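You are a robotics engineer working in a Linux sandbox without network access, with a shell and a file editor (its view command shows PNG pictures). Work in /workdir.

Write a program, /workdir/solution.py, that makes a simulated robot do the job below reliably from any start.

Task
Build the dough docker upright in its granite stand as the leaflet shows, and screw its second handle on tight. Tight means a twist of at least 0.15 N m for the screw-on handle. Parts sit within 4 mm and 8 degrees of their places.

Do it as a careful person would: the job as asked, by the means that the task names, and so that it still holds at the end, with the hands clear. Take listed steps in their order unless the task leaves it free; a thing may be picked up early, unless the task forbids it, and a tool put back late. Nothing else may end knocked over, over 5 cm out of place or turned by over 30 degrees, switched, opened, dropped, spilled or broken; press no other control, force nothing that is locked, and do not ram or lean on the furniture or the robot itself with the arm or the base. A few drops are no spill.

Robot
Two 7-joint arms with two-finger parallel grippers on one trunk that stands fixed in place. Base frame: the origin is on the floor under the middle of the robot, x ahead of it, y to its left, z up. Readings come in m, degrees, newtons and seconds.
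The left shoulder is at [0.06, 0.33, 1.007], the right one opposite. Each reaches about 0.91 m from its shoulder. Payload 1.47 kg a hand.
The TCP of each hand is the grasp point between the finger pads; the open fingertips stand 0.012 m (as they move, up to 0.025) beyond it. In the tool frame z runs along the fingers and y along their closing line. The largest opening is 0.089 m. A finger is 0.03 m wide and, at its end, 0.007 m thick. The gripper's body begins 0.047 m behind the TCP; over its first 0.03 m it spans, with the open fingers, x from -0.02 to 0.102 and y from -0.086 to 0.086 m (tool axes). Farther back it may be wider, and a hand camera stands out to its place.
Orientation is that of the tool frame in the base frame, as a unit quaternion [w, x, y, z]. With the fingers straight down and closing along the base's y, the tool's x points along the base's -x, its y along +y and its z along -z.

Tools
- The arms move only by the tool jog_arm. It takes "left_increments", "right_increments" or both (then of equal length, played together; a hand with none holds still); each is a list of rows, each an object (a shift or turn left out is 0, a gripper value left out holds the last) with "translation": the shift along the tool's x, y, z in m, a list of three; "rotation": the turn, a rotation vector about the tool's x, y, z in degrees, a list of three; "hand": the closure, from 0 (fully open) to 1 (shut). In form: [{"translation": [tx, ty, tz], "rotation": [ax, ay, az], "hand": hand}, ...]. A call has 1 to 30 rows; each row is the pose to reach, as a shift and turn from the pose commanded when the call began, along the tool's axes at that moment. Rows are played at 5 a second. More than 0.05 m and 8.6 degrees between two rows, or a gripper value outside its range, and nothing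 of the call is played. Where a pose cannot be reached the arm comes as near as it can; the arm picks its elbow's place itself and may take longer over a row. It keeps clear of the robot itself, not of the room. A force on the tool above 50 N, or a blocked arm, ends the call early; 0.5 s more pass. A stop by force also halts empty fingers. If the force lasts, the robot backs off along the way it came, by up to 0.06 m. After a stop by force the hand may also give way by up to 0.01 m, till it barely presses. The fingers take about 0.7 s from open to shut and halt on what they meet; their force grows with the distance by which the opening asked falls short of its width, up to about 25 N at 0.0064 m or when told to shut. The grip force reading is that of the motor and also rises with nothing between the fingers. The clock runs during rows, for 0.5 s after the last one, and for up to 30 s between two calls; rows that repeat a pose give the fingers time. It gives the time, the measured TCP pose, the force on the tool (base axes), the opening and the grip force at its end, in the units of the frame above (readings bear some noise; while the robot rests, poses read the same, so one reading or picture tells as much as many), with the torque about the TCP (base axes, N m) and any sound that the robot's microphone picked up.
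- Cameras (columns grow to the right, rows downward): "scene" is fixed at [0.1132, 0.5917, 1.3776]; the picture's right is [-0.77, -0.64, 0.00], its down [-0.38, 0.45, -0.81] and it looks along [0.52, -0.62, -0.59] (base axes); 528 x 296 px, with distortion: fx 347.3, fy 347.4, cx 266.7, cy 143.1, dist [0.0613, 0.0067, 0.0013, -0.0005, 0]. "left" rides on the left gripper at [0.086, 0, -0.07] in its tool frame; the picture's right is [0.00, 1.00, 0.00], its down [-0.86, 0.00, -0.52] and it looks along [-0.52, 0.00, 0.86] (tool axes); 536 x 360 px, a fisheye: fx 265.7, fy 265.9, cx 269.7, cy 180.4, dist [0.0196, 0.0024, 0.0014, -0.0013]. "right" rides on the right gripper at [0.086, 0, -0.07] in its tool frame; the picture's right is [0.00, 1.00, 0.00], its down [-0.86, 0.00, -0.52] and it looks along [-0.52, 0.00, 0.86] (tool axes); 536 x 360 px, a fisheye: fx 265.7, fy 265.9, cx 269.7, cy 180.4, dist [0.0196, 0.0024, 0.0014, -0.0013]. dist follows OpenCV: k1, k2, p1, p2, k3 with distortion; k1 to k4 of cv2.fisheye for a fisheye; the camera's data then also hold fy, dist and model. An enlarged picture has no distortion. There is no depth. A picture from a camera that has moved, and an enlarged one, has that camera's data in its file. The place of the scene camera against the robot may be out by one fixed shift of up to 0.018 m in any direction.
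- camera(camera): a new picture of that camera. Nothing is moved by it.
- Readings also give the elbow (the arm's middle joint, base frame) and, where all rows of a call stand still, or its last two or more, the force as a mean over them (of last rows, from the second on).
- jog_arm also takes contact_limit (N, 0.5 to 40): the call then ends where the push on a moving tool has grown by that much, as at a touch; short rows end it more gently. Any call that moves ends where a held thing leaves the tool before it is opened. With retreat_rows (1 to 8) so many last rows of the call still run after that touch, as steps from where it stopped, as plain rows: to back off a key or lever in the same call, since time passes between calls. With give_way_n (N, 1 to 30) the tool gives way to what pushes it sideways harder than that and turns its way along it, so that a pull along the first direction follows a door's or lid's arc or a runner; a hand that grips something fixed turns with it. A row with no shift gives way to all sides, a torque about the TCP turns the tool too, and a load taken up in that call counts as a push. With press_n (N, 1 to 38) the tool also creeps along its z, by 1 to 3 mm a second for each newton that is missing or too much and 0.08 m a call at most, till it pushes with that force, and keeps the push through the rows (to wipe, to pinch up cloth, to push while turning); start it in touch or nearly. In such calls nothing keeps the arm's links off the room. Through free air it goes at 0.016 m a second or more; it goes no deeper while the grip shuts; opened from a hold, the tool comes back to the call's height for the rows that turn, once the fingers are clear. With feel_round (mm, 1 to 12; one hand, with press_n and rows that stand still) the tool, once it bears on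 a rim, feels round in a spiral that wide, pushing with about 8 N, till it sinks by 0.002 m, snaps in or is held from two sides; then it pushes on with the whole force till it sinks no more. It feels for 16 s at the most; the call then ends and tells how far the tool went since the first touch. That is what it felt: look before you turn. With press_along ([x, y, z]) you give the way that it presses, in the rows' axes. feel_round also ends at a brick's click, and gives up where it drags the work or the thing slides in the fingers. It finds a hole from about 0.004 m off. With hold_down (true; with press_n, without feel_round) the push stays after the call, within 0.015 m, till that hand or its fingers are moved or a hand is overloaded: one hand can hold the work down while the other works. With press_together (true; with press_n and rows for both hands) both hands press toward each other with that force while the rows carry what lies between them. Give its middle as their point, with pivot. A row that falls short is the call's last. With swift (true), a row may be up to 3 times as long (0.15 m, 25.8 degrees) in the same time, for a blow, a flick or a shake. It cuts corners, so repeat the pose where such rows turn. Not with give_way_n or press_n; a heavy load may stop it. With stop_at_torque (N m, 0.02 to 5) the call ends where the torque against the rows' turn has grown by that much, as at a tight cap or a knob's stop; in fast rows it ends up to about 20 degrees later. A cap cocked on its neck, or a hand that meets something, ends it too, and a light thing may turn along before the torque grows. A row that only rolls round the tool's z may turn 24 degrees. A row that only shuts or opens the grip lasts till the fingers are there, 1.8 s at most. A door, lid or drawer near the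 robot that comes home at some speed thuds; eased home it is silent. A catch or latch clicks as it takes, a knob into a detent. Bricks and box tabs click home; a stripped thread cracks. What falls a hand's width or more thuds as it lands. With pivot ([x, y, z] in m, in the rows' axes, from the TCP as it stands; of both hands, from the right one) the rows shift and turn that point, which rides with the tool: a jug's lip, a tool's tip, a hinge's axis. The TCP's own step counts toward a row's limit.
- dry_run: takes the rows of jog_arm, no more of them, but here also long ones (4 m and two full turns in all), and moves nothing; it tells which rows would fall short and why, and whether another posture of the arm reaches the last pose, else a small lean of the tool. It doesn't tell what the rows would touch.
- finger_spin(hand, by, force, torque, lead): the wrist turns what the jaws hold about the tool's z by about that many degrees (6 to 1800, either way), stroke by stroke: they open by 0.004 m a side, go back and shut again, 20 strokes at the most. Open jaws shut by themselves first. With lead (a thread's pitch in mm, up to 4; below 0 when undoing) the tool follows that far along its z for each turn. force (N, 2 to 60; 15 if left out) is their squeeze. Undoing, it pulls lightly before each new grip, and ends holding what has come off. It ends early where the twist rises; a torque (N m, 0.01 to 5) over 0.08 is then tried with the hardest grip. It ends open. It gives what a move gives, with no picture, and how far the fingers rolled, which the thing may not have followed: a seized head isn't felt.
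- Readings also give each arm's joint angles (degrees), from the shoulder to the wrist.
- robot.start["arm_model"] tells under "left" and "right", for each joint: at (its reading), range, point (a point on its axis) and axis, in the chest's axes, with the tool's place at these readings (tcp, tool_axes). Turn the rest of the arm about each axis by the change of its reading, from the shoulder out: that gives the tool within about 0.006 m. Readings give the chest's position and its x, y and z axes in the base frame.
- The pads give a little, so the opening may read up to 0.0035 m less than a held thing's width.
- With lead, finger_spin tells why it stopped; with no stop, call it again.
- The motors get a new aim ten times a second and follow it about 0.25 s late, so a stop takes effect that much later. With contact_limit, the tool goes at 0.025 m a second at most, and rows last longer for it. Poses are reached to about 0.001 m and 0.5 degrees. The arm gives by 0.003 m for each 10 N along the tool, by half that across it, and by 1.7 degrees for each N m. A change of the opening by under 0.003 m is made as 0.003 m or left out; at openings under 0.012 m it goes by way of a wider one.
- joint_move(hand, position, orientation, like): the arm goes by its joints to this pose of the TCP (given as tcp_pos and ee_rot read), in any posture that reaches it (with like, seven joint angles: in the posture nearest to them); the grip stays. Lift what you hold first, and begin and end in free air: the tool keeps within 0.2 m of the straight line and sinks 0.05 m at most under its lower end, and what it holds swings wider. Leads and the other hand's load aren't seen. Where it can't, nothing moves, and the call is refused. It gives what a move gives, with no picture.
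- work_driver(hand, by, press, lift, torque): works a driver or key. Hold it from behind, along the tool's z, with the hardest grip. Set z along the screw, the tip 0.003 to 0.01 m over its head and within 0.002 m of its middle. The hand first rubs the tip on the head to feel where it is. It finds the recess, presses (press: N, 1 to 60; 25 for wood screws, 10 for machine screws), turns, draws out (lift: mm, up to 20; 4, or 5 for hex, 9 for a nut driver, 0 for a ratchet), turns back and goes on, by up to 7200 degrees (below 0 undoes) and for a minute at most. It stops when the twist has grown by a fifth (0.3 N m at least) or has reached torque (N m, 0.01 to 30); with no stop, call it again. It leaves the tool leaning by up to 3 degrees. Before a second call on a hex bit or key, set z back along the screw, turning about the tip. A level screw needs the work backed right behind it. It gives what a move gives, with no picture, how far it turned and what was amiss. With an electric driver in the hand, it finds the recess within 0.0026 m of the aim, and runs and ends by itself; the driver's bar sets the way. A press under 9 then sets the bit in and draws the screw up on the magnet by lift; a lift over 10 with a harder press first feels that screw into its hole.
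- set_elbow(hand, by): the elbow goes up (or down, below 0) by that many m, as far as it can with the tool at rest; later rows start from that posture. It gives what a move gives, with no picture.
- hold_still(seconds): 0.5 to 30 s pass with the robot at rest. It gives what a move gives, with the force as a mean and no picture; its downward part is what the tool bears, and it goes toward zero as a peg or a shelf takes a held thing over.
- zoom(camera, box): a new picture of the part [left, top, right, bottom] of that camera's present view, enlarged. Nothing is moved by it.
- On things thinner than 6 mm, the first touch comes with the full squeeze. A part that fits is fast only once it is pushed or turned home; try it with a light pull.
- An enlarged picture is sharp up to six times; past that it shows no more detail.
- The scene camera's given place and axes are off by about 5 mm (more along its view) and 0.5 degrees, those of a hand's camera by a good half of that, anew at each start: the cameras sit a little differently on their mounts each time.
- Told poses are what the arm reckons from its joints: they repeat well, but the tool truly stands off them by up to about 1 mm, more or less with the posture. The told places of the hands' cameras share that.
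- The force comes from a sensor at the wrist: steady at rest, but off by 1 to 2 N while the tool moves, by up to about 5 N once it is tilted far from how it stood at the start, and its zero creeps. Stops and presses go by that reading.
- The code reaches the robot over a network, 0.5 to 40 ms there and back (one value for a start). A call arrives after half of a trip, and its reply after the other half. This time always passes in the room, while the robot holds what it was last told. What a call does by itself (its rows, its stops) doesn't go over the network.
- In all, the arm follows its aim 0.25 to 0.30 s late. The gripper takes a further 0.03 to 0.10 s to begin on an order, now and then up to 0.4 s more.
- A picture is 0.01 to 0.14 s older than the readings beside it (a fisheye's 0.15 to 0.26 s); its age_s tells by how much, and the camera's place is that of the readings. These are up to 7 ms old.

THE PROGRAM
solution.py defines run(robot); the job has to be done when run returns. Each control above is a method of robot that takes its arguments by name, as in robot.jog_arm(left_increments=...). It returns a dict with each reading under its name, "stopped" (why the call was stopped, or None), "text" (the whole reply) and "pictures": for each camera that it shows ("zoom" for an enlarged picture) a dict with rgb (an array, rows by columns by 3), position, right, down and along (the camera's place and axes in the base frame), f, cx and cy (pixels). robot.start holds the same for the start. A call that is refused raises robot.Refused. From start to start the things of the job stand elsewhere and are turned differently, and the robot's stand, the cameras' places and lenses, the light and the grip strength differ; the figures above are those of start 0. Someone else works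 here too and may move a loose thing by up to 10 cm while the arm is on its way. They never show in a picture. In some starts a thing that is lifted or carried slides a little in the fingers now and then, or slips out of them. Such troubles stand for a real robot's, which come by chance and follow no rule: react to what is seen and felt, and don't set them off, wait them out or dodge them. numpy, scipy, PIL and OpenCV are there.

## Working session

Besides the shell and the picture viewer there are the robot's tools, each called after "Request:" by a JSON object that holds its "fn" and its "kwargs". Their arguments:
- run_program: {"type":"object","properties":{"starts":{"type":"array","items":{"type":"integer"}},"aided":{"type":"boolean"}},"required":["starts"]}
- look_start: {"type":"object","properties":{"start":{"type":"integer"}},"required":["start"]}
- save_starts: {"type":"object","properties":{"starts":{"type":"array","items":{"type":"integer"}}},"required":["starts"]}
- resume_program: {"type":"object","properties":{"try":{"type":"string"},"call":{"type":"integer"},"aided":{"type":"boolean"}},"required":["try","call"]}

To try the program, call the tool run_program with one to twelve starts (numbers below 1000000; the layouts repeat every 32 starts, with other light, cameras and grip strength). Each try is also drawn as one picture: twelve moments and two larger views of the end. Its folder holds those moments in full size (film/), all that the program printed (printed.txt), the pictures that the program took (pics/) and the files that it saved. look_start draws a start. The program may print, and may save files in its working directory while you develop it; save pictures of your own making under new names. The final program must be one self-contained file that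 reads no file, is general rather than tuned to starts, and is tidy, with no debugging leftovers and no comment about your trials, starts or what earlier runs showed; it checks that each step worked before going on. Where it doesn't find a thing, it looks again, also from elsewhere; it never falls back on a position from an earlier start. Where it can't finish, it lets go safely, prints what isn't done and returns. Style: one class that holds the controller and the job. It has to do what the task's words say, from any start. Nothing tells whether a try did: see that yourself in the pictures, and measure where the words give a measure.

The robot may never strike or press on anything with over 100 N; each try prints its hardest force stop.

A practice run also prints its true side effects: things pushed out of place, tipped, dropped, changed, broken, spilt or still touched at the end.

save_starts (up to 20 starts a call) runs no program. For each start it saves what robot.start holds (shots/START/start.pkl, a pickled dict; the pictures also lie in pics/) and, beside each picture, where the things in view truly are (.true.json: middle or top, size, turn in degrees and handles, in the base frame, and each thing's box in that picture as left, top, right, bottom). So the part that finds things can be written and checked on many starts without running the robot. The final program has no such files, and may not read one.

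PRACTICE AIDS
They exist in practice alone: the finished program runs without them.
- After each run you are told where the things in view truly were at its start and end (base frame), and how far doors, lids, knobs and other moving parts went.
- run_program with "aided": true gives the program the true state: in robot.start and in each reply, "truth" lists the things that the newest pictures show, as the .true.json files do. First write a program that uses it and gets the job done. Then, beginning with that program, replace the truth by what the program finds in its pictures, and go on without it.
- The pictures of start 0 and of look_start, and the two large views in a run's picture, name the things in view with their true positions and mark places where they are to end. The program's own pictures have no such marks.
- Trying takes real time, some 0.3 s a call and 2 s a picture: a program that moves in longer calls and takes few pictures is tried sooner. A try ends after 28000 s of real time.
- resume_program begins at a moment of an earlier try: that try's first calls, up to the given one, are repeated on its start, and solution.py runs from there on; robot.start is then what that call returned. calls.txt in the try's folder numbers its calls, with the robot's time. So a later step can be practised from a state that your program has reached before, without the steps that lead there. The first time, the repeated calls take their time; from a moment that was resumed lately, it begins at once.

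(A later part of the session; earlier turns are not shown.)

```bash
cd /workdir; cat src/c_vision.py
```

```text
# ------------------------------------------------------------------------------------------------ seeing
FAINTLY_SEEN = 0.3
CLEARLY_SEEN = 0.42
SURELY_SEEN = 0.47


def view_of(picture, pose):
    """A picture with its camera at a pose."""
    view = Record(rgb=picture["rgb"].astype(np.float32), pose=pose, maps={},
                  clear=np.zeros(picture["rgb"].shape[:2], np.float32),
                  focal=np.float32([picture["f"], picture.get("fy", picture["f"])]),
                  centre=np.float32([picture["cx"], picture["cy"]]) - 0.5,
                  dist=picture["dist"] if picture.get("model") == "fisheye" else None)
    view.clear[4:-4, 4:-4] = 1
    return view


def masked(view, balls):
    """A view without what some balls cover."""
    view = Record(**{**vars(view), "clear": view.clear.copy(), "maps": {}})
    for ball in balls:
        if angle(ball[:3] - view.pose[:3, 3], view.pose[:3, 2]) < 60:
            outline = project(view, ball[:3] + circle(ball[3] + 2 * MM, 0)[:, :3] @ view.pose[:3, :3].T)
            cv2.fillConvexPoly(view.clear, outline.astype(np.int32), 0)
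    return view


def project(view, points, shifts=None):
    """The pixels of points in the base frame; with shifts, those of the points at each of the shifts."""
    x, y, z = np.moveaxis((points - view.pose[:3, 3]) @ view.pose[:3, :3], -1, 0)
    if shifts is not None:
        x, y, z = np.float32([x, y, z])[:, None] + np.float32(shifts @ view.pose[:3, :3]).T[..., None]
    if view.dist is None:
        stretch = 1 / np.maximum(z, 1e-3)
    else:
        off_axis = np.sqrt(x * x + y * y) + 1e-9
        a, (k1, k2, k3, k4) = np.arctan2(off_axis, z), view.dist
        aa = a * a
        stretch = a * (1 + aa * (k1 + aa * (k2 + aa * (k3 + aa * k4)))) / off_axis
    return np.stack([x * stretch * view.focal[0] + view.centre[0], y * stretch * view.focal[1] + view.centre[1]], -1)


def sample(image, pixels):
    """An image's values at any array of pixels; zero outside it."""
    flat = pixels.reshape(-1, 2).astype(np.float32)
    padded = np.concatenate([flat, np.zeros((512 - len(flat) % 512, 2), np.float32)]).reshape(-1, 512, 2)
    values = cv2.remap(image, padded, None, cv2.INTER_LINEAR)
    return values.reshape(-1, *image.shape[2:])[:len(flat)].reshape(pixels.shape[:-1] + image.shape[2:])


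def contrast(view, pixels, normals, blur=1):
    """How much more the colour changes across the given directions than along them, and what is in sight."""
    if blur not in view.maps:
        smooth = cv2.GaussianBlur(view.rgb, (0, 0), blur)
        gx, gy = (cv2.Sobel(smooth, cv2.CV_32F, d, 1 - d) * (blur / 8) for d in (1, 0))
        view.maps[blur] = np.dstack([(gx * gx - gy * gy).sum(2), 2 * (gx * gy).sum(2), 1 + 0 * gx[..., 0]])
        view.maps[blur] *= view.clear[..., None]
    slope = sample(view.maps[blur], pixels)
    nx, ny = normals[..., 0], normals[..., 1]
    return np.sqrt(np.maximum(slope[..., 0] * (nx * nx - ny * ny) + slope[..., 1] * 2 * nx * ny, 0)), slope[..., 2]


def redness(view, points, shifts):
    """How far the colour at the points leans from grey or pale wood to brown or red, and what is in sight."""
    if "redness" not in view.maps:
        tint = np.log(cv2.GaussianBlur(view.rgb, (0, 0), 1) + 8) @ np.float32([1, -1.5, 0.5])
        view.maps["redness"] = np.dstack([tint * view.clear, view.clear])
    return sample(view.maps["redness"], project(view, points, shifts))


def visible_edges(shape, eye, most):
    """At most so many points on the edges of a shape that an eye (in the shape's frame) sees, evenly spread."""
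    core, along, out, radius = np.split(shape.curves, [3, 6, 9], axis=1)
    across = unit(np.cross(along, eye - core))
    facing = np.sum(across * out, axis=1, keepdims=True)
    grazed = np.c_[core + radius * np.sign(facing) * across, along][np.abs(facing[:, 0]) > 0.707]
    rows = np.vstack([shape.edges, grazed])
    run = np.cumsum(length(np.cross(rows[:, 3:], unit(eye - rows[:, :3]))))
    rows = rows[np.searchsorted(run, np.linspace(0.5, run[-1] - 0.5, min(most, int(run[-1]))))]
    if shape.outlined:
        steps = np.array([1.5, 3, 6, 10, 15, 21, 28, 38, 50, 65, 85])[:, None, None] * MM
        rows = rows[distance_outside(shape.solids, rows[:, :3] + unit(eye - rows[:, :3]) * steps).min(0) > -0.35 * MM]
    return rows


def drawn_edges(view, shape, pose, most=400):
    """A shape's visible edges in a view: own-frame points, pixels, normals, and pixels a metre."""
    rows = visible_edges(shape, (view.pose[:3, 3] - pose[:3, 3]) @ pose[:3, :3], most)
    points = apply(pose, np.array([rows[:, :3], rows[:, :3] + rows[:, 3:] * 1e-4]))
    pixels, further = project(view, points)
    scale = view.focal[0] / length(points[0] - view.pose[:3, 3]).mean()
    return rows[:, :3], pixels, unit(further - pixels)[:, ::-1] * [-1, 1], scale


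def nearest_edges(view, pixels, normals, reach):
    """For each pixel: how far along its normal the likeliest edge lies, and how distinct that is."""
    steps = np.arange(-np.ceil(reach), np.ceil(reach) + 1)
    found = contrast(view, pixels[:, None] + normals[:, None] * steps[:, None], normals[:, None])[0]
    before, here, after = found[:, :-2], found[:, 1:-1], found[:, 2:]
    worth = here / (here + 6) * ((here >= before) & (here > after)) * np.exp(-(steps[1:-1] / reach) ** 2)
    best = (np.arange(len(pixels)), worth.argmax(1))
    fraction = 0.5 * (after - before)[best] / np.maximum((2 * here - before - after)[best], 1e-6)
    return steps[1:-1][best[1]] + np.clip(fraction, -0.5, 0.5), (here / (here + 3) * (worth > 0))[best]


def nudged(pose, middle, change):
    """The pose shifted and turned about the shape's middle, in base axes."""
    about = apply(pose, middle)
    return frame(about + change[:3], change[3:]) @ shifted(pose, -about)


def fit(views, shape, start, slack, reach):
    """Lay a shape's edges on those in the views; slack is the spread allowed to its three shifts and three turns.

    Returns the thing with its pose, and the share of its edges that were found as its support."""
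    change, slack, support = np.zeros(6), np.array(slack, float), 0.0
    probes = np.diag([1e-4] * 3 + [0.1] * 3)
    for shrink in (1, 0.8, 0.6, 0.45, 0.3, 0.2, 0.1, 0):
        pose = nudged(start, shape.middle, change)
        varied = np.array([nudged(start, shape.middle, change + p) for p in probes])
        rows, marks = [], []
        for view in views:
            points, pixels, normals, scale = drawn_edges(view, shape, pose)
            seen = sample(view.clear, pixels) > 0.5
            if seen.sum() < min(35, len(seen) / 4):
                continue
            points, pixels, normals = points[seen], pixels[seen], normals[seen]
            width, noise = max(2.5, 0.7 * MM * scale, reach * shrink * scale), max(0.7, 0.2 * MM * scale)
            offset, distinct = nearest_edges(view, pixels, normals, width)
            moves = ((project(view, apply(varied, points)) - pixels) * normals).sum(-1).T / probes.diagonal()
            rows.append(np.c_[moves / noise, offset / noise, distinct, 0 * offset + 0.4 * width / noise])
            marks.append(distinct * np.exp(-0.5 * (offset / (1.5 * noise)) ** 2))
        if not rows:
            return Record(shape=shape, pose=start, support=0.0)
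        rows, step = np.vstack(rows), np.zeros(6)
        moves, (offset, distinct, spread) = rows[:, :6], rows[:, 6:].T
        for _ in range(3):
            weight = 0.3 * distinct ** 2 / (1 + ((offset - moves @ step) / spread) ** 2) ** 2
            step = np.linalg.solve(moves.T * weight @ moves + np.diag(slack ** -2),
                                   moves.T * weight @ offset - change / slack ** 2)
        change, support = change + step, float(np.concatenate(marks).mean())
    return Record(shape=shape, pose=nudged(start, shape.middle, change), support=support)


def match(views, shape, pose, shifts, step):
    """How well a shape's edges match the views at each of the shifts, which lie a step apart."""
    marks, counts = np.zeros(len(shifts)), np.full(len(shifts), 15.0)
    for view in views:
        points, _, normals, scale = drawn_edges(view, shape, pose, 71)
        pixels = project(view, apply(pose, points), shifts)
        found, seen = contrast(view, pixels, np.float32(normals), int(np.clip(round(0.5 * step * scale), 1, 8)))
        marks += (found / (found + 8)).sum(1)
        counts += seen.sum(1)
    return marks / counts


def best_fit(views, shape, poses, shifts, step, slack, tries=3):
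    """The best fit that starts from the first or a well matching one of the poses, at one of the shifts."""
    marks = np.array([match(views, shape, pose, shifts, step) for pose in poses])
    starts = [shifted(poses[i], shifts[marks[i].argmax()]) for i in {0, *np.argsort(-marks.max(1))[:tries]}]
    return max((fit(views, shape, start, slack, 1.5 * step) for start in starts), key=lambda thing: thing.support)


def around(reach, step):
    """Level shifts up to the reach."""
    return grid(*[np.linspace(-reach, reach, 2 * round(reach / step) + 1)] * 2, [0])


def middle_of(thing):
    return apply(thing.pose, thing.shape.middle)


def has_tint(views, shape, pose, shifts):
    """Whether the colour round a shape's middle could be its own, at each of the shifts."""
    points = apply(pose, shape.middle + circle(0.009, 0, 6)[:, :3])
    tint, seen = sum(redness(view, points, shifts) for view in views).T
    tint = tint / np.maximum(seen, 0.5)
    return np.sum((tint > shape.tint[0]) & (tint < shape.tint[1]), axis=0) >= 4


def best_views(views, place, count=3):
    """The views that show a place largest and unhidden."""
    def worth(view):
        way = place - view.pose[:3, 3]
        seen = sample(view.clear, project(view, place + around(0.02, 0.02))).mean()
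        return seen * (unit(way) @ view.pose[:3, 2]) / length(way)
    return sorted(views, key=worth)[-count:]


def likely_places(views, shape, rests, places, count):
    """Those of the places where a shape matches best in one of its rests, well apart from each other."""
    tiles = np.floor(places[:, :2] / (30 * shape.step)) @ [1000, 1]
    marks = np.zeros(len(places))
    for tile in np.unique(tiles):
        inside = np.flatnonzero(tiles == tile)
        centre = places[inside].mean(0)
        near = best_views(views, centre)
        for pose in shifted(np.array(rests), centre):
            some = inside[has_tint(near, shape, pose, places[inside] - centre)]
            if len(some):
                marks[some] = np.maximum(marks[some], match(near, shape, pose, places[some] - centre, shape.step))
    found = []
    while len(found) < count and marks.any():
        found.append(places[marks.argmax()])
        marks[length(places - found[-1]) < 7 * shape.step] = 0
    return found


def distinct(things, count):
    """The surest few of some finds of one shape, without those that lie on a surer one."""
    kept = []
    for thing in sorted(things, key=lambda thing: -thing.support):
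        apart = 1.6 * max(thing.shape.solids[0][2], thing.shape.middle[2])
        if thing.support > FAINTLY_SEEN and all(length(middle_of(thing) - middle_of(other)) > apart for other in kept):
            kept.append(thing)
    return kept[:count]


def find(views, shape, low, high, count, others=(), fallen=False):
    """Up to count things of a shape between two corners of the table, the surest first, apart from the others.

    A fallen one may lie in any of its rests, and on top of things."""
    places = grid(np.arange(low[0], high[0], shape.step), np.arange(low[1], high[1], shape.step), [0])
    places[:, 2] = np.minimum(floor_under(others, places), 1 if fallen else BOARD_TOP)
    places = places[clearance(others, np.c_[places + UP * 0.006, np.zeros(len(places))][:, None]) > 0]
    rests, plain = (shape.rests, None) if fallen else (shape.rests[:shape.usual], shape.plain)
    return distinct([best_fit(best_views(views, place), shape, [shifted(rest, place) for rest in rests],
                              around(2 * shape.step, shape.step), shape.step, shape.slack)
                     for place in likely_places(views, shape, rests[:plain], places, count + 3 + 8 * fallen)], count)


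def guesses(part):
    """The poses that a roughly placed part may truly have, but for a level shift."""
    shape = part.shape
    return [part.pose @ frame(shape.middle, (x, y, 0)) @ spin(roll) @ frame(-shape.middle)
            for x, y, roll in sorted(grid(shape.leans, shape.leans, shape.rolls), key=length)]


def settled(views, thing, things):
    """A part fitted anew as resting on what is under it: a rod upright, or else with one side down."""
    shape, pose, sway = thing.shape, thing.pose, 3
    if shape in STACK:
        rests = [fit(views, shape, ring_rest(thing, things, outward), (0.003, 0.003, 2e-5, 0.3, 0.3, 3), 0.003)
                 for outward in (-0.002, 0.002)]
        rest = max(rests, key=lambda rest: rest.support)
        if rest.support > 0.75 * thing.support:
            return rest
    elif angle(pose[:3, 2], UP) < 15:
        pose, sway = frame(middle_of(thing), (0, 0, heading(pose[:3, 0]))) @ frame(-shape.middle), 0.01
    else:
        pose = pose @ spin((heading(UP @ pose[:3, :3]) + 45) % 90 - 45)
    balls = carried(pose, shape.balls)
    gap = np.min(balls[:, 2] - balls[:, 3] - floor_under(things, balls[:, :3]))
    if abs(gap) > 0.009:
        return thing
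    sight = middle_of(thing) - views[-1].pose[:3, 3]
    return best_fit(views, shape, [shifted(pose, -gap * sight / sight[2])], around(0.006, MM), MM,
                    (0.003, 0.003, 1e-5, sway, sway, 3))


def level_fit(views, thing, reach):
    """The stand, or a part on it, fitted anew at its height and within a reach of its place."""
    poses = [thing.pose @ spin(roll) for roll in thing.shape.rolls]
    return best_fit(views, thing.shape, poses, around(reach, MM), MM, LEVEL)


def in_fingers(views, part, tool):
    """A held part fitted anew, as it may have slid or swung between the pads."""
    poses = [tool @ pitch(swing) @ relative(tool, part.pose) for swing in (0, -8, 8, -16, 16)]
    shifts = grid(np.arange(-6, 7) * MM, [0], np.arange(-6, 7) * MM) @ tool[:3, :3].T
    unmoved = fit(views, part.shape, part.pose, (0.002, 0.002, 0.001, 2, 2, 4), 0.002)
    slid = best_fit(views, part.shape, poses, shifts, MM, (0.002, 0.002, 0.002, 4, 4, 4))
    return slid if slid.support > max(unmoved.support, CLEARLY_SEEN) + 0.08 else unmoved


def scene_in(views, built, wanted, thorough):
    """The furnishings, the stand and the wanted parts. If thorough, the first of these is also sought as fallen,
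    in each hand's views alone, since the stand may hide it from the other."""
    def one(shape, low, high):
        found = find(views, shape, low, high, 1)
        if not found:
            raise RuntimeError(f"the {shape.name} isn't to be seen")
        return found[0]

    stand = one(STAND, (0.4, -0.35), (0.9, 0.35))
    y = stand.pose[1, 3]
    boards = [one(BOARD, (0.4, y + low), (0.85, y + high)) for low, high in ((-0.5, -0.12), (0.12, 0.5))]
    near, right = boards[0].pose[:2, 3] - (0.16, 0.13)
    wall = best_fit(views, WALL, [frame((near + 0.2, right - 0.5, TABLE_TOP))],
                    grid([0], np.arange(-0.26, -0.07, 0.003), [0]), 0.003, (*LEVEL[:5], 0.1))
    low, high = (near - 0.03, wall.pose[1, 3] + 0.505), (near + 0.55, boards[1].pose[1, 3] + 0.3)
    fixtures = [wall, one(LEAFLET, (near + 0.3, y - 0.3), (near + 0.65, y + 0.3)),
                *find(views, HOLDER, (near, right), (near + 0.32, right + 0.26), 1, boards)]
    docker = on_stand(stand, built)
    views = [masked(view, [np.r_[middle_of(part), part.shape.solids[0][2]] for part in docker]) for view in views]
    fixed, parts = [*boards, *fixtures, stand, *docker], []
    for shape in (SPACER, AXLE, HANDLE, WHEEL, COLLAR):
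        count = sum(other is shape for other in wanted)
        found = find(views, shape, low, high, count, fixed + parts) if count else []
        if thorough and shape is wanted[0]:
            found += [part for some in (views[:len(views) // 2], views[len(views) // 2:])
                      for part in find(some, shape, low, high, 3, fixed + parts, fallen=True)]
            found = distinct(found, count + 4)
        parts += found
    return [Record(shape=TABLE, pose=rise(TABLE_TOP)), *boards, *fixtures], stand, parts
```

```bash
cd /workdir; cat src/d_arm.py src/e_plans.py
```

```text
# ------------------------------------------------------------------------------------------------ hand and arm
FULL_OPENING = 0.0888
HALF_PAD = 0.015
PARKED = np.array([0.46, 0.37, 1.12])
CAMERA = frame((0.086, 0, -0.07)) @ pitch(-31.15) @ spin(90)
PALM = np.array([(x, y, -55, 8) for x in (-17, 0, 17) for y in (-24, 0, 24)]
                + [(0, -25, -74, 27), (0, 25, -74, 27), (0, -15, -112, 37), (0, 15, -112, 37), (0, 0, -155, 45),
                   (0, 0, -200, 48), (-44, 0, -95, 19), (-44, 0, -113, 19), (90, 0, -86, 24), (69, 0, -105, 14),
                   (50, 0, -120, 14)]) * MM


def finger_reach(opening):
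    """How far the fingertips stand beyond the TCP."""
    return np.sqrt(0.055 ** 2 - (opening / 2 - 0.008935) ** 2) - 0.03004


def hand_balls(opening):
    """The hand as rows of middle and radius, in the tool frame."""
    pad, tip = opening / 2 / MM, finger_reach(opening) / MM
    finger = [(x, pad + 4, tip - back, 4) for x in (-11, -3.7, 3.7, 11) for back in (4, 12, 21, 30)]
    finger += [(x, pad + y, tip, 0) for x in (-15, 15) for y in (0, 7)]
    finger += [(0, pad + 10, tip - 44, 16), (0, 37 + 0.7 * pad, -48, 19), (0, 42, -68, 22)]
    return np.vstack([np.array(finger) * [MM, side * MM, MM, MM] for side in (-1, 1)] + [PALM])


def arm_of(model, chest):
    """An arm's joints and, as its neighbours, the other arm's column and parked hand."""
    tool = frame(model["tcp"])
    tool[:3, :3] = np.array(model["tool_axes"]).T
    points = apply(chest, np.array(model["point"]))
    across = [1, -np.sign(points[0, 1]), 1]
    neighbours = [Record(shape=PILLAR, pose=frame(np.abs(place) * across))
                  for place in ((*points[0, :2], TABLE_TOP), PARKED - [0.02, 0, 0])]
    return Record(at=np.array(model["at"]), limits=np.array(model["range"]).T, tool=chest @ tool, points=points,
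                  axes=unit(np.array(model["axis"]) @ chest[:3, :3].T), neighbours=neighbours)


def forward(arm, joints):
    """For rows of joint angles: the tool's pose, a point on each joint's axis, and that axis."""
    link, points, axes = np.tile(np.eye(4), (len(joints), 1, 1)), [], []
    for point, axis, turn in zip(arm.points, arm.axes, np.radians(joints - arm.at).T[..., None, None]):
        points.append(link[:, :3, :3] @ point + link[:, :3, 3])
        axes.append(link[:, :3, :3] @ axis)
        twist = np.zeros((4, 4))
        twist[:3] = np.c_[np.cross(np.eye(3), axis), np.cross(point, axis)]
        link = link @ (np.eye(4) + np.sin(turn) * twist + (1 - np.cos(turn)) * (twist @ twist))
    return link @ arm.tool, np.stack(points, 1), np.stack(axes, 1)


def inverse(arm, poses, seeds=None):
    """Joint angles with the elbow upright for each of the poses, and whether they reach it."""
    joints = np.tile([0.0, 17, 0, 80, 0, 60, 0], (len(poses), 1)) if seeds is None else seeds.copy()
    if seeds is None:
        joints[:, 0] = heading((poses[:, :3, 3] - 0.2 * poses[:, :3, 2] - arm.points[0]).T) * np.sign(arm.axes[0, 2])
    busy = np.arange(len(poses))
    for _ in range(24):
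        if not len(busy):
            break
        tool, points, axes = forward(arm, joints[busy])
        turn = np.radians(turn_of(poses[busy, :3, :3] @ tool[:, :3, :3].transpose(0, 2, 1)))
        miss = np.c_[poses[busy, :3, 3] - tool[:, :3, 3], 0.3 * turn, -0.2 * np.radians(joints[busy, 2])]
        rates = np.dstack([np.cross(axes, tool[:, None, :3, 3] - points), 0.3 * axes, np.zeros((len(busy), 7))])
        rates[:, 2, 6] = 0.2
        step = np.linalg.solve(rates @ rates.transpose(0, 2, 1) + 1e-4 * np.eye(7), rates @ miss[..., None])[..., 0]
        step /= np.maximum(1, np.abs(step).max(1, keepdims=True) / 0.5)
        joints[busy] = np.clip(joints[busy] + np.degrees(step), *arm.limits)
        joints[:, 3] = np.maximum(joints[:, 3], 30)
        busy = busy[length(miss) > MM]
    return joints, ~np.isin(np.arange(len(poses)), busy)


def strain(joints):
    """Zero for an easy posture; one where the arm is stretched, folded, or its wrist straight or wound up."""
    elbow, roll, bend, twist = np.abs(joints[:, 3:]).T
    excess = [(60 - elbow) / 22, (elbow - 140) / 22, (roll - 100) / 50, (38 - bend) / 18, (bend - 85) / 40,
              (twist - 100) / 55]
    return np.max(np.maximum(excess, 0), axis=0)


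def arm_balls(points):
    """The arm as balls, from the points on its joints' axes."""
    shoulder, elbow, wrist = points[:, 1], points[:, 3], points[:, 5]
    middles = np.stack([(shoulder + elbow) / 2, elbow, 0.65 * elbow + 0.35 * wrist, 0.3 * elbow + 0.7 * wrist, wrist], 1)
    return np.dstack([middles, np.tile([0.08, 0.10, 0.075, 0.065, 0.07], (len(points), 1))])


# ------------------------------------------------------------------------------------------------ planning
APPROACH = 0.06
LIFT = 0.06
HOVER = 0.012
DRAG = 0.045
STROKE = 90
ROOM = 0.03


def gripping(width, opening, grips):
    """A kind of grip. Each has the tool's pose in the part's frame before and after the jaws have squared the
    part up, a cost, and a family within which the part can be put in the same places."""
    poses, holds, costs, families = zip(*grips)
    return Record(width=width, opening=opening, poses=np.array(poses), holds=np.array(holds), costs=np.array(costs),
                  families=families)


def ring_grips(width, spiked=False):
    """Grips across a ring, with the pads' lower corner just over its underside."""
    grips = []
    for tilt, low in grid((15, 10, 20, 1, 25, -10, 30, 35, 40, 50), (0.0015, 0.003)):
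        side, inset = np.sign(tilt), np.clip(0.0025 / np.tan(np.radians(abs(tilt))), 0.003, HALF_PAD)
        turns = range(15 * int(abs(tilt) <= 15), 360, 30) if spiked else range(0, 360, 15)
        pose = downward((-side * inset, 0, low), 0, tilt) @ frame((side * HALF_PAD, 0, -finger_reach(width)))
        grips += [(spin(turn) @ pose, spin(turn) @ pose, abs(tilt - 14) / 15 + 500 * low, (tilt, low)) for turn in turns]
    return gripping(width, width + 0.015, grips)


def rod_grips(width, opening, heights, tilts, turns, skews=(0,), across=np.eye(4)):
    """Grips on a rod, at heights along it (each with a cost) and with the fingertips more or less past its axis.

    A skew is a turn about the upright of a lying rod; across turns the jaws to close another way."""
    grips = []
    for height, tilt, depth, turn, skew in grid(list(heights), tilts, (0.016, 0.010, 0.005, 0.001), turns, skews):
        hold = across @ downward((0, 0, 0), turn, tilt) @ rise(depth - finger_reach(width))
        cost = heights[height] + abs(tilt - 20) / 100 + 80 * (0.016 - depth) + abs(skew) / 30
        grips.append((frame((0, 0, height), (skew, 0, 0)) @ hold, rise(height) @ hold, cost,
                      (height, tilt, depth, turn % 90)))
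    return gripping(width, opening, grips)


GRIPS = {
    WHEEL.name: [ring_grips(0.055, spiked=True)],
    SPACER.name: [ring_grips(0.030)],
    COLLAR.name: [ring_grips(0.032)],
    AXLE.name: [rod_grips(0.010, 0.036, {0.185: 0, 0.14: 0.3, 0.105: 0.3}, range(25, 100, 10), range(0, 360, 15))],
    HANDLE.name: [rod_grips(0.026, 0.046, {0.057: 0, 0.045: 0.1, 0.033: 0.4}, range(-120, 121, 10), range(0, 360, 90)),
                  rod_grips(0.026, 0.056, {0.052: 0, 0.033: 0}, range(-150, 151, 10), (0, 180), (-20, 0, 20)),
                  rod_grips(0.070, 0.086, {0.035: 0}, range(-180, 180, 10), (0, 180), (-14, -7, 0, 7, 14),
                            frame(turn=(90, 0, 0)))]}


def level_ahead(tools):
    """The level direction from the wrist to the camera's side."""
    return unit(np.cross(UP, tools[..., :3, 1]))


def backed(tools, distance=APPROACH):
    return tools @ rise(-distance)


def lifted(tools):
    return shifted(tools, LIFT * unit(UP - 0.5 * tools[..., :3, 2]))


def standing(things):
    return [thing for thing in things if thing.shape is not TABLE and thing.shape is not BOARD]


def efforts(arm, stages):
    """The cost of each of many moves, infinite where the arm can't make it, with the joint angles at its stages.

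    A stage has the tool's poses, the balls that ride on it, and the things to keep clear of."""
    costs, joints = np.zeros(len(stages[0][0])), np.zeros((len(stages), len(stages[0][0]), 7))
    for tools, balls, things in stages:
        going = np.isfinite(costs)
        costs[going] += np.where(clearance(things, carried(tools[going], balls)) < 0, np.inf, 0)
    for number, (tools, balls, things) in enumerate(stages):
        going = np.isfinite(costs)
        joints[number, going], reached = inverse(arm, tools[going], joints[number - 1, going] if number else None)
        hard = strain(joints[number, going])
        gap = np.minimum(clearance(things + arm.neighbours, arm_balls(forward(arm, joints[number, going])[1])) / 5,
                         clearance(standing(things) + arm.neighbours, carried(tools[going], balls)))
        cramped = np.maximum(1 - gap / 0.008, 0)
        costs[going] += np.where(reached & (hard < 1) & (gap >= 0), (2 * hard ** 2 + cramped) / len(stages), np.inf)
    return costs + np.abs(joints[0, :, 6]) / 600, joints


def picking(part, grips, things):
    """The stages of taking a part with each of the grips."""
    tools = part.pose @ grips.poses
    wide, shut, with_part = hand_balls(grips.opening), hand_balls(grips.width), [*things, part]
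    return [(backed(tools), hand_balls(FULL_OPENING), with_part), (backed(tools, APPROACH / 3), wide, with_part),
            (tools, wide, with_part), (tools, shut, things), (lifted(tools), shut, things)]


def plan_placing(arm, held, goal, things):
    """The best of a goal's poses for a held part, whose pose is given in the tool frame."""
    shape, grips, grip = held.shape, held.grips, np.linalg.inv(held.pose)
    down = goal.poses @ grip
    tilt = angle(grip[:3, 2], -UP)
    if goal.final and shape is HANDLE and tilt > 42:
        return Record(cost=np.inf)
    wide, shut = hand_balls(grips.opening), hand_balls(grips.width)
    laden = np.vstack([shut, carried(held.pose, shape.balls)])
    descents = goal.over - goal.poses[:, 2, 3]
    above = shifted(down, UP * descents[:, None])
    behind = 0.045 + 0.0025 * max(tilt - 30, 0) * (shape is AXLE)
    lookouts = shifted(above, -behind * level_ahead(above)) if goal.final else above
    stages = [(lookouts, laden, things), (above, laden, things), ((above + down) / 2, shut, things),
              (down, shut, things), (down, wide, things), (backed(down), wide, things)]
    if goal.final and shape is HANDLE:
        stages += [(goal.poses @ spin(-turn) @ grip, wide, things) for turn in (STROKE / 2, STROKE)]
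    costs, joints = efforts(arm, stages)
    i = np.argmin(costs + goal.costs)
    return Record(cost=costs[i] + goal.costs[i], final=goal.final, place=goal.poses[i], lookout=lookouts[i],
                  joints=joints[0, i], descent=descents[i])


def plan_drag(arm, part, things):
    """How shut fingertips on a low part best drag it to where it lies nearer and has more room."""
    top = middle_of(part) + UP * min(part.shape.solids[0][2], part.shape.middle[2])
    ways, shut = grid(range(-90, 91, 15), range(10, 70, 10), range(0, 360, 30)), hand_balls(0)
    starts = np.array([downward(top, yaw, tilt) @ frame((HALF_PAD, 0, -finger_reach(0))) for yaw, tilt, _ in ways])
    shifts = np.array([DRAG * spin(way)[:3, 0] for way in ways[:, 2]])
    ends = shifted(starts, shifts)
    costs, joints = efforts(arm, [(tools, shut, things) for tools in (backed(starts), starts, ends, lifted(ends))])
    dragged = carried(np.array([shifted(part.pose, shift + 0.004 * UP) for shift in shifts]), part.shape.balls)
    costs += 60 * np.maximum(0.06 - clearance(standing(things), dragged), 0) + 30 * length(top + shifts - arm.points[0])
    costs[(clearance(things, dragged) < 0) | (dragged[..., 2].max() > BOARD_TOP + 0.045)] = np.inf
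    i = costs.argmin()
    return Record(cost=costs[i], start=starts[i], end=ends[i], joints=joints[0, i])


def stances(shape):
    """The ways to put a part down over a spot, the handiest first."""
    return [np.eye(4), rise(0.014) @ pitch(90) @ frame(-shape.middle)] if shape is HANDLE else [np.eye(4)]


def free_spots(things, stand, count=14):
    """Level spots with room round them, and a cost for each that is low where both arms reach well."""
    boards = [thing for thing in things if thing.shape is BOARD]
    (x, right), (_, left) = boards[0].pose[:2, 3], boards[1].pose[:2, 3]
    spots = grid(x + np.arange(-0.12, 0.13, 0.04), np.arange(right - 0.08, left + 0.09, 0.04), [BOARD_TOP - 0.004])
    rims = beyond_boards(things, spots)
    spots[:, 2] = np.where(rims < 0, BOARD_TOP, TABLE_TOP)
    room = clearance(standing(things), np.c_[spots, np.zeros(len(spots))][:, None])
    costs = 4 * length(spots[:, :2] - (0.56, stand.pose[1, 3] / 2)) + 20 * np.maximum(0.09 - room, 0)
    costs[(np.abs(rims) < 0.036) | (room < 0.04)] = np.inf
    best = np.argsort(costs)[:count]
    return spots[best], costs[best]


def route(arm, start, end, balls, things):
    """The postures by which an arm gets from one posture to another with the most room, or None."""
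    shoulder = arm.points[0]
    inward = -np.sign(shoulder[1]) * np.array([-15, 5, 25, 45])
    hubs = np.array([frame(shoulder, (0, 0, yaw)) @ downward((far, 0, high), 0, 15)
                     for yaw in inward for far, high in ((0.46, -0.1), (0.46, 0.08), (0.6, 0.06))])
    stops = np.vstack([start, end, inverse(arm, hubs)[0]])
    first, second = np.triu_indices(len(stops), 1)
    shares = np.linspace(0, 1, 30)[:, None]
    tools, points, _ = forward(arm, (stops[first, None] * (1 - shares) + stops[second, None] * shares).reshape(-1, 7))
    gaps = clearance(things + arm.neighbours, np.hstack([carried(tools, balls), arm_balls(points)]))
    gaps = gaps.reshape(len(first), -1)
    costs = np.zeros((len(stops), len(stops)))
    costs[first, second] = (40 + length(stops[first] - stops[second]) + 600 * np.mean(np.maximum(1 - gaps / ROOM, 0), 1))
    costs[first, second] *= gaps.min(1) > min(gaps[0, 0], gaps[0, -1], 0.004) - 0.002
    before = dijkstra(costs, directed=False, indices=1, return_predecessors=True)[1]
    way = [before[0]]
    while way[-1] > 1:
        way.append(before[way[-1]])
    return stops[way] if way[-1] == 1 else None
```

```bash
cd /workdir; sed -n 1,290p src/f_job.py
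```

```text
# ------------------------------------------------------------------------------------------------ the job
SIDES = {"left": 1, "right": -1}
ORDER = [AXLE, *STACK, HANDLE]
PATIENCE = 30
NUDGES = np.array([(0, 0), (1.5, 0), (-1.5, 0), (0.8, 1.3), (-0.8, -1.3), (-0.8, 1.3), (0.8, -1.3)]) * MM
SNUG = 0.1
FIRM = 0.18
TIGHT = 0.5
BEARING_TURN = 40


class DockerBuilder:
    """The robot's controller and the job. One hand works at a time while the other waits out of the way.

    A step that goes wrong raises RuntimeError; the part's move is then begun anew from what the cameras show."""

    def __init__(self, robot):
        self.robot, self.state = robot, dict(robot.start)
        chest = frame(robot.start["chest position"])
        chest[:3, :3] = np.array(robot.start["chest axes"]).T
        self.arms = {hand: arm_of(robot.start["arm_model"][hand], chest) for hand in SIDES}
        self.mounts = dict.fromkeys(SIDES, CAMERA)
        self.hand = "right"
        self.aim = self.tool()
        self.room, self.stand, self.loose = [Record(shape=TABLE, pose=rise(TABLE_TOP))], None, []
        self.built, self.held, self.offered, self.outdated = [], None, None, True
        self.borne, self.tight, self.setbacks, self.chance = 0, False, 0, np.random.default_rng(0)

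    # ---- the robot's controls
    def call(self, control, **arguments):
        try:
            reply = getattr(self.robot, control)(**arguments)
        except self.robot.Refused as refusal:
            raise RuntimeError(f"{control} was refused: {refusal}") from refusal
        self.state.update(reply)
        return reply

    def reading(self, name):
        return np.array(self.state[f"{self.hand}_{name}"])

    def tool(self):
        pose = frame(self.reading("tcp_pos"))
        pose[:3, :3] = Rotation.from_quat(np.roll(self.reading("ee_rot"), -1)).as_matrix()
        return pose

    def rest(self):
        """Waits till the arm is still, and returns the upward force on the tool."""
        self.call("hold_still", seconds=0.5)
        return self.reading("mean force")[2]

    def arrived(self, stop, aim):
        """Notes where a move has left the commanded pose, and checks that the held part is still there."""
        self.aim = self.tool() if stop else aim
        if self.held and self.reading("grip_width") < self.held.grips.width - 0.007:
            self.held = None
            raise RuntimeError("it left the fingers")

    def jog(self, *poses, step=0.03, turn=7.5, **options):
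        """Goes through the poses in straight lines, and returns why it was stopped, if it was."""
        path = [row for a, b in zip((self.aim, *poses), poses) for row in line(a, b, step, turn)]
        for first in range(0, len(path), 30):
            rows = [relative(self.aim, pose) for pose in path[first:first + 30]]
            rows = [{"translation": row[:3, 3].tolist(), "rotation": turn_of(row).tolist()} for row in rows]
            stop = self.call("jog_arm", **{f"{self.hand}_increments": rows}, **options)["stopped"]
            self.arrived(stop or "press_n" in options, path[first + len(rows) - 1])
            if stop:
                return stop
        return None

    def go(self, *poses):
        """A straight move through free air."""
        if self.jog(*poses) or length(self.reading("tcp_pos") - poses[-1][:3, 3]) > 0.006:
            self.aim = self.tool()
            raise RuntimeError("the arm was held up")

    def feel(self, pose, force):
        """Goes toward a pose till something pushes back, and returns how far short it ended."""
        self.jog(pose, step=0.004, contact_limit=force)
        return length(self.reading("tcp_pos") - pose[:3, 3])

    def fingers(self, opening):
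        if abs(self.reading("grip_width") - opening) > 0.002:
            self.call("jog_arm", **{f"{self.hand}_increments": [{"hand": 1 - opening / FULL_OPENING}]})

    def grip(self, grips):
        self.fingers(0)
        if abs(self.reading("grip_width") - grips.width) > 0.004:
            self.fingers(grips.opening)
            raise RuntimeError("the fingers didn't close on it")

    def travel(self, pose, joints=None):
        """Goes to a pose by the joints, round the things that are known."""
        arm = self.arms[self.hand]
        joints = inverse(arm, pose[None])[0][0] if joints is None else joints
        way = route(arm, self.reading("joint angles"), joints, self.riding(), self.things())
        if way is None:
            raise RuntimeError("no free way for the arm")
        for posture, aim in zip(way, [*forward(arm, way)[0][:-1], pose]):
            orientation = np.roll(Rotation.from_matrix(aim[:3, :3]).as_quat(), 1)
            stop = self.call("joint_move", hand=self.hand, position=aim[:3, 3].tolist(),
                             orientation=orientation.tolist(), like=posture.tolist())["stopped"]
            self.arrived(stop, aim)
            if stop:
                raise RuntimeError("the arm was held up")

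    def park(self):
        pose = downward(PARKED * [1, SIDES[self.hand], 1], 0, 15)
        if length(self.reading("tcp_pos") - pose[:3, 3]) > 0.01:
            self.travel(pose)

    def use(self, hand):
        """Parks the working hand and takes up the given one."""
        if hand != self.hand:
            self.park()
            self.hand = hand
            self.aim = self.tool()

    # ---- what is where
    def things(self, but=None):
        if not self.stand:
            return self.room
        things = *self.room, self.stand, *self.loose, *on_stand(self.stand, self.built)
        return [thing for thing in things if thing is not but]

    def riding(self):
        """The hand and what it holds, as balls in the tool frame."""
        balls = hand_balls(self.reading("grip_width"))
        return np.vstack([balls, carried(self.held.pose, self.held.shape.balls)]) if self.held else balls

    def view(self, picture):
        tool = self.tool()
        hand = carried(tool, hand_balls(self.reading("grip_width")))
        return masked(view_of(picture, tool @ self.mounts[self.hand]), hand)

    def look(self, *things):
        """An enlarged picture of the things from the working hand, as a list of one view."""
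        self.rest()
        lens = view_of(self.robot.start["pictures"][self.hand], self.tool() @ self.mounts[self.hand])
        pixels = project(lens, np.vstack([apply(thing.pose, thing.shape.balls[:, :3]) for thing in things]))
        size = np.array(lens.clear.shape[::-1])
        low, high = np.clip([pixels.min(0) - 25, pixels.max(0) + 25], 0, size)
        half = np.clip((high - low).max(), 100, size.min()) / 2
        centre = np.clip((low + high) / 2, half, size - half)
        box = np.r_[centre - half, centre + half].astype(int).tolist()
        return [self.view(self.call("zoom", camera=self.hand, box=box)["pictures"]["zoom"])]

    def calibrate(self):
        """Finds how the working hand's camera sits on its mount, from where it sees the open fingers."""
        self.fingers(FULL_OPENING)
        self.rest()
        views = [view_of(self.call("zoom", camera=self.hand, box=[left, 215, left + 80, 320])["pictures"]["zoom"],
                         CAMERA) for left in (120, 340)]
        seen = best_fit(views, FINGERS, [np.eye(4)], grid(*[np.arange(-10, 11) * MM] * 3), MM, FINGERS.slack)
        if seen.support < CLEARLY_SEEN:
            raise RuntimeError(f"the {self.hand} camera doesn't show the fingers")
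        self.mounts[self.hand] = relative(seen.pose, CAMERA)

    def overview(self):
        """Views of the working hand's half of the table, from other places after each setback."""
        side, views = SIDES[self.hand], []
        for x, y, yaw, tilt in ((0.52, 0.36, 0, 15), (0.68, 0.31, 0, 35), (0.6, 0.1, -25, 25)):
            wander = self.chance.uniform(-0.03, 0.03, 3) * [1, 1, 0] * (self.setbacks > 0)
            self.travel(downward(wander + (x, y * side, 1.05), yaw * side, tilt))
            self.rest()
            views.append(self.view(self.call("camera", camera=self.hand)["pictures"][self.hand]))
        return views

    def survey(self):
        """Finds the furnishings, the stand and the parts that are still loose."""
        views = []
        for hand in sorted(SIDES, key=lambda hand: hand != self.hand):
            self.use(hand)
            self.fingers(FULL_OPENING)
            views += self.overview()
        self.room, self.stand, self.loose = scene_in(views, self.built, ORDER[len(self.built):], self.setbacks > 1)
        self.outdated = False

    def go_near(self, part, unrest):
        """Brings a camera near a part; the more unrest, the likelier from an unusual side."""
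        balls = carried(part.pose, part.shape.balls)[:, :3]
        away = 0.085 + 0.5 * length(np.ptp(balls, axis=0))
        stands = grid(range(0, 360, 30), (0, 15, 50, 65), (away, away + 0.05, away + 0.1))
        tools = np.array([downward(balls.mean(0), yaw, tilt) @ frame((0.25 * far, 0, -far)) for yaw, tilt, far in stands])
        options = []
        for hand, arm in self.arms.items():
            costs, joints = efforts(arm, [(tools, hand_balls(FULL_OPENING), [*self.things(), part])])
            costs = self.dither(costs + 10 * stands[:, 2] + np.abs(stands[:, 1] - 15) / 100, unrest)
            costs += 4 * length(balls.mean(0) - arm.points[0])
            options.append((costs.min(), hand, tools[costs.argmin()], joints[0, costs.argmin()]))
        cost, hand, pose, joints = min(options, key=lambda option: option[0])
        if not np.isfinite(cost):
            raise RuntimeError("no camera gets near it")
        self.use(hand)
        self.fingers(FULL_OPENING)
        self.travel(pose, joints)

    # ---- planning
    def dither(self, costs, unrest):
        """Costs with some chance added, so that a move that failed isn't tried over and over."""
        return costs + self.chance.uniform(0, min(0.4 * unrest, 2), len(costs))

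    def seat_height(self):
        """How high over the stand's foot the next part belongs."""
        return SOCKET_FLOOR + (FLANGE_TOP + RING_HEIGHT * (len(self.built) - 1) if self.built else 0)

    def goals(self, shape):
        """Where a part may go next: its place on the docker, else a free spot from which to take it anew."""
        spins = np.array([spin(turn) for turn in range(0, 360, {AXLE.name: 90, WHEEL.name: 30}.get(shape.name, 15))])
        if shape is AXLE:
            ends, mouth = [SOCKET_FLOOR], STAND_HEIGHT
        elif shape is HANDLE:
            ends, mouth = [AXLE_TIP], AXLE_TIP
        else:
            ends = [max(AXLE_TIP - depth, self.seat_height() + 0.003) for depth in (0.06, 0.045, 0.035, 0.025)]
            mouth = AXLE_TIP
        poses = np.concatenate([self.stand.pose @ rise(end) @ spins for end in ends])
        falls = poses[:, 2, 3] - poses[:, 2, 3].min()
        yield Record(final=True, poses=poses, costs=20 * falls, over=TABLE_TOP + mouth + HOVER)
        spots, costs = free_spots(self.things(), self.stand)
        for stance in stances(shape):
            poses = np.array([frame(spot, (0, 0, turn)) @ stance for spot in spots for turn in range(0, 360, 30)])
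            yield Record(final=False, poses=poses, costs=np.repeat(costs, 12), over=BOARD_TOP + 0.05)

    def plan_pick(self, part, grips):
        """The hand and the grip of a kind that bring a part nearest to its place, or None."""
        things, picks = self.things(but=part), []
        for hand, arm in self.arms.items():
            costs, joints = efforts(arm, picking(part, grips, things))
            costs = self.dither(costs + grips.costs, self.setbacks) + 0.3 * (hand != self.hand)
            picks += [(costs[i], hand, i, joints[0, i]) for i in np.flatnonzero(np.isfinite(costs))]
        for goal in self.goals(part.shape):
            best, tried = Record(cost=np.inf), set()
            for cost, hand, i, joints in sorted(picks, key=lambda pick: pick[0]):
                if cost < best.cost and (hand, grips.families[i]) not in tried:
                    tried.add((hand, grips.families[i]))
                    held = Record(shape=part.shape, grips=grips, pose=np.linalg.inv(grips.holds[i]), tries=0)
                    cost += plan_placing(self.arms[hand], held, goal, things).cost
                    if cost < best.cost:
                        best = Record(cost=cost, hand=hand, grip=grips.poses[i], joints=joints, held=held)
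            if np.isfinite(best.cost):
                return best
        return None

    def plan_delivery(self):
        for goal in self.goals(self.held.shape):
            if goal.final and (self.outdated or self.held.tries >= len(NUDGES)):
                continue
            plan = plan_placing(self.arms[self.hand], self.held, goal, self.things())
            if np.isfinite(plan.cost):
                return plan
        raise RuntimeError("there is nowhere to put it")

    # ---- fetching a part
    def see(self, part, reach):
        """Looks for a loose part near where it should be, and notes where it is."""
        views = self.look(part)
        step = max(0.0015, reach / 8)
        seen = best_fit(views, part.shape, guesses(part), around(reach, step), step, part.shape.slack, tries=6)
        seen = settled(views, seen, self.room)
        if seen.support < CLEARLY_SEEN:
            raise RuntimeError("it isn't where it was seen")
        part.pose = seen.pose

    def choose(self, shape):
        """The first loose part of a shape that a hand can take after a close look, and the plan for that."""
        parts = [part for part in self.loose if part.shape is shape]
        if not parts:
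            raise RuntimeError("it is nowhere to be seen")
        for part in np.roll(parts, -(self.setbacks // 2)):
            self.go_near(part, self.setbacks)
            self.see(part, 0.016)
            for grips in GRIPS[shape.name]:
                plan = self.plan_pick(part, grips)
                if plan:
                    return part, plan
        self.drag(part)
        raise RuntimeError("no hand could take it where it lay")

    def drag(self, part):
        """Presses the shut fingertips on a part and draws it to a better place, if there is one."""
        plans = {hand: plan_drag(arm, part, self.things(but=part)) for hand, arm in self.arms.items()}
        hand, plan = min(plans.items(), key=lambda option: option[1].cost)
        if np.isfinite(plan.cost):
            self.use(hand)
            self.fingers(0)
            self.travel(backed(plan.start), plan.joints)
            self.go(shifted(plan.start, 0.012 * UP))
            self.feel(shifted(plan.start, -0.004 * UP), 3)
            end = shifted(self.aim, plan.end[:3, 3] - plan.start[:3, 3])
            self.jog(end, step=0.003, press_n=7, press_along=(-UP @ self.aim[:3, :3]).tolist())
```

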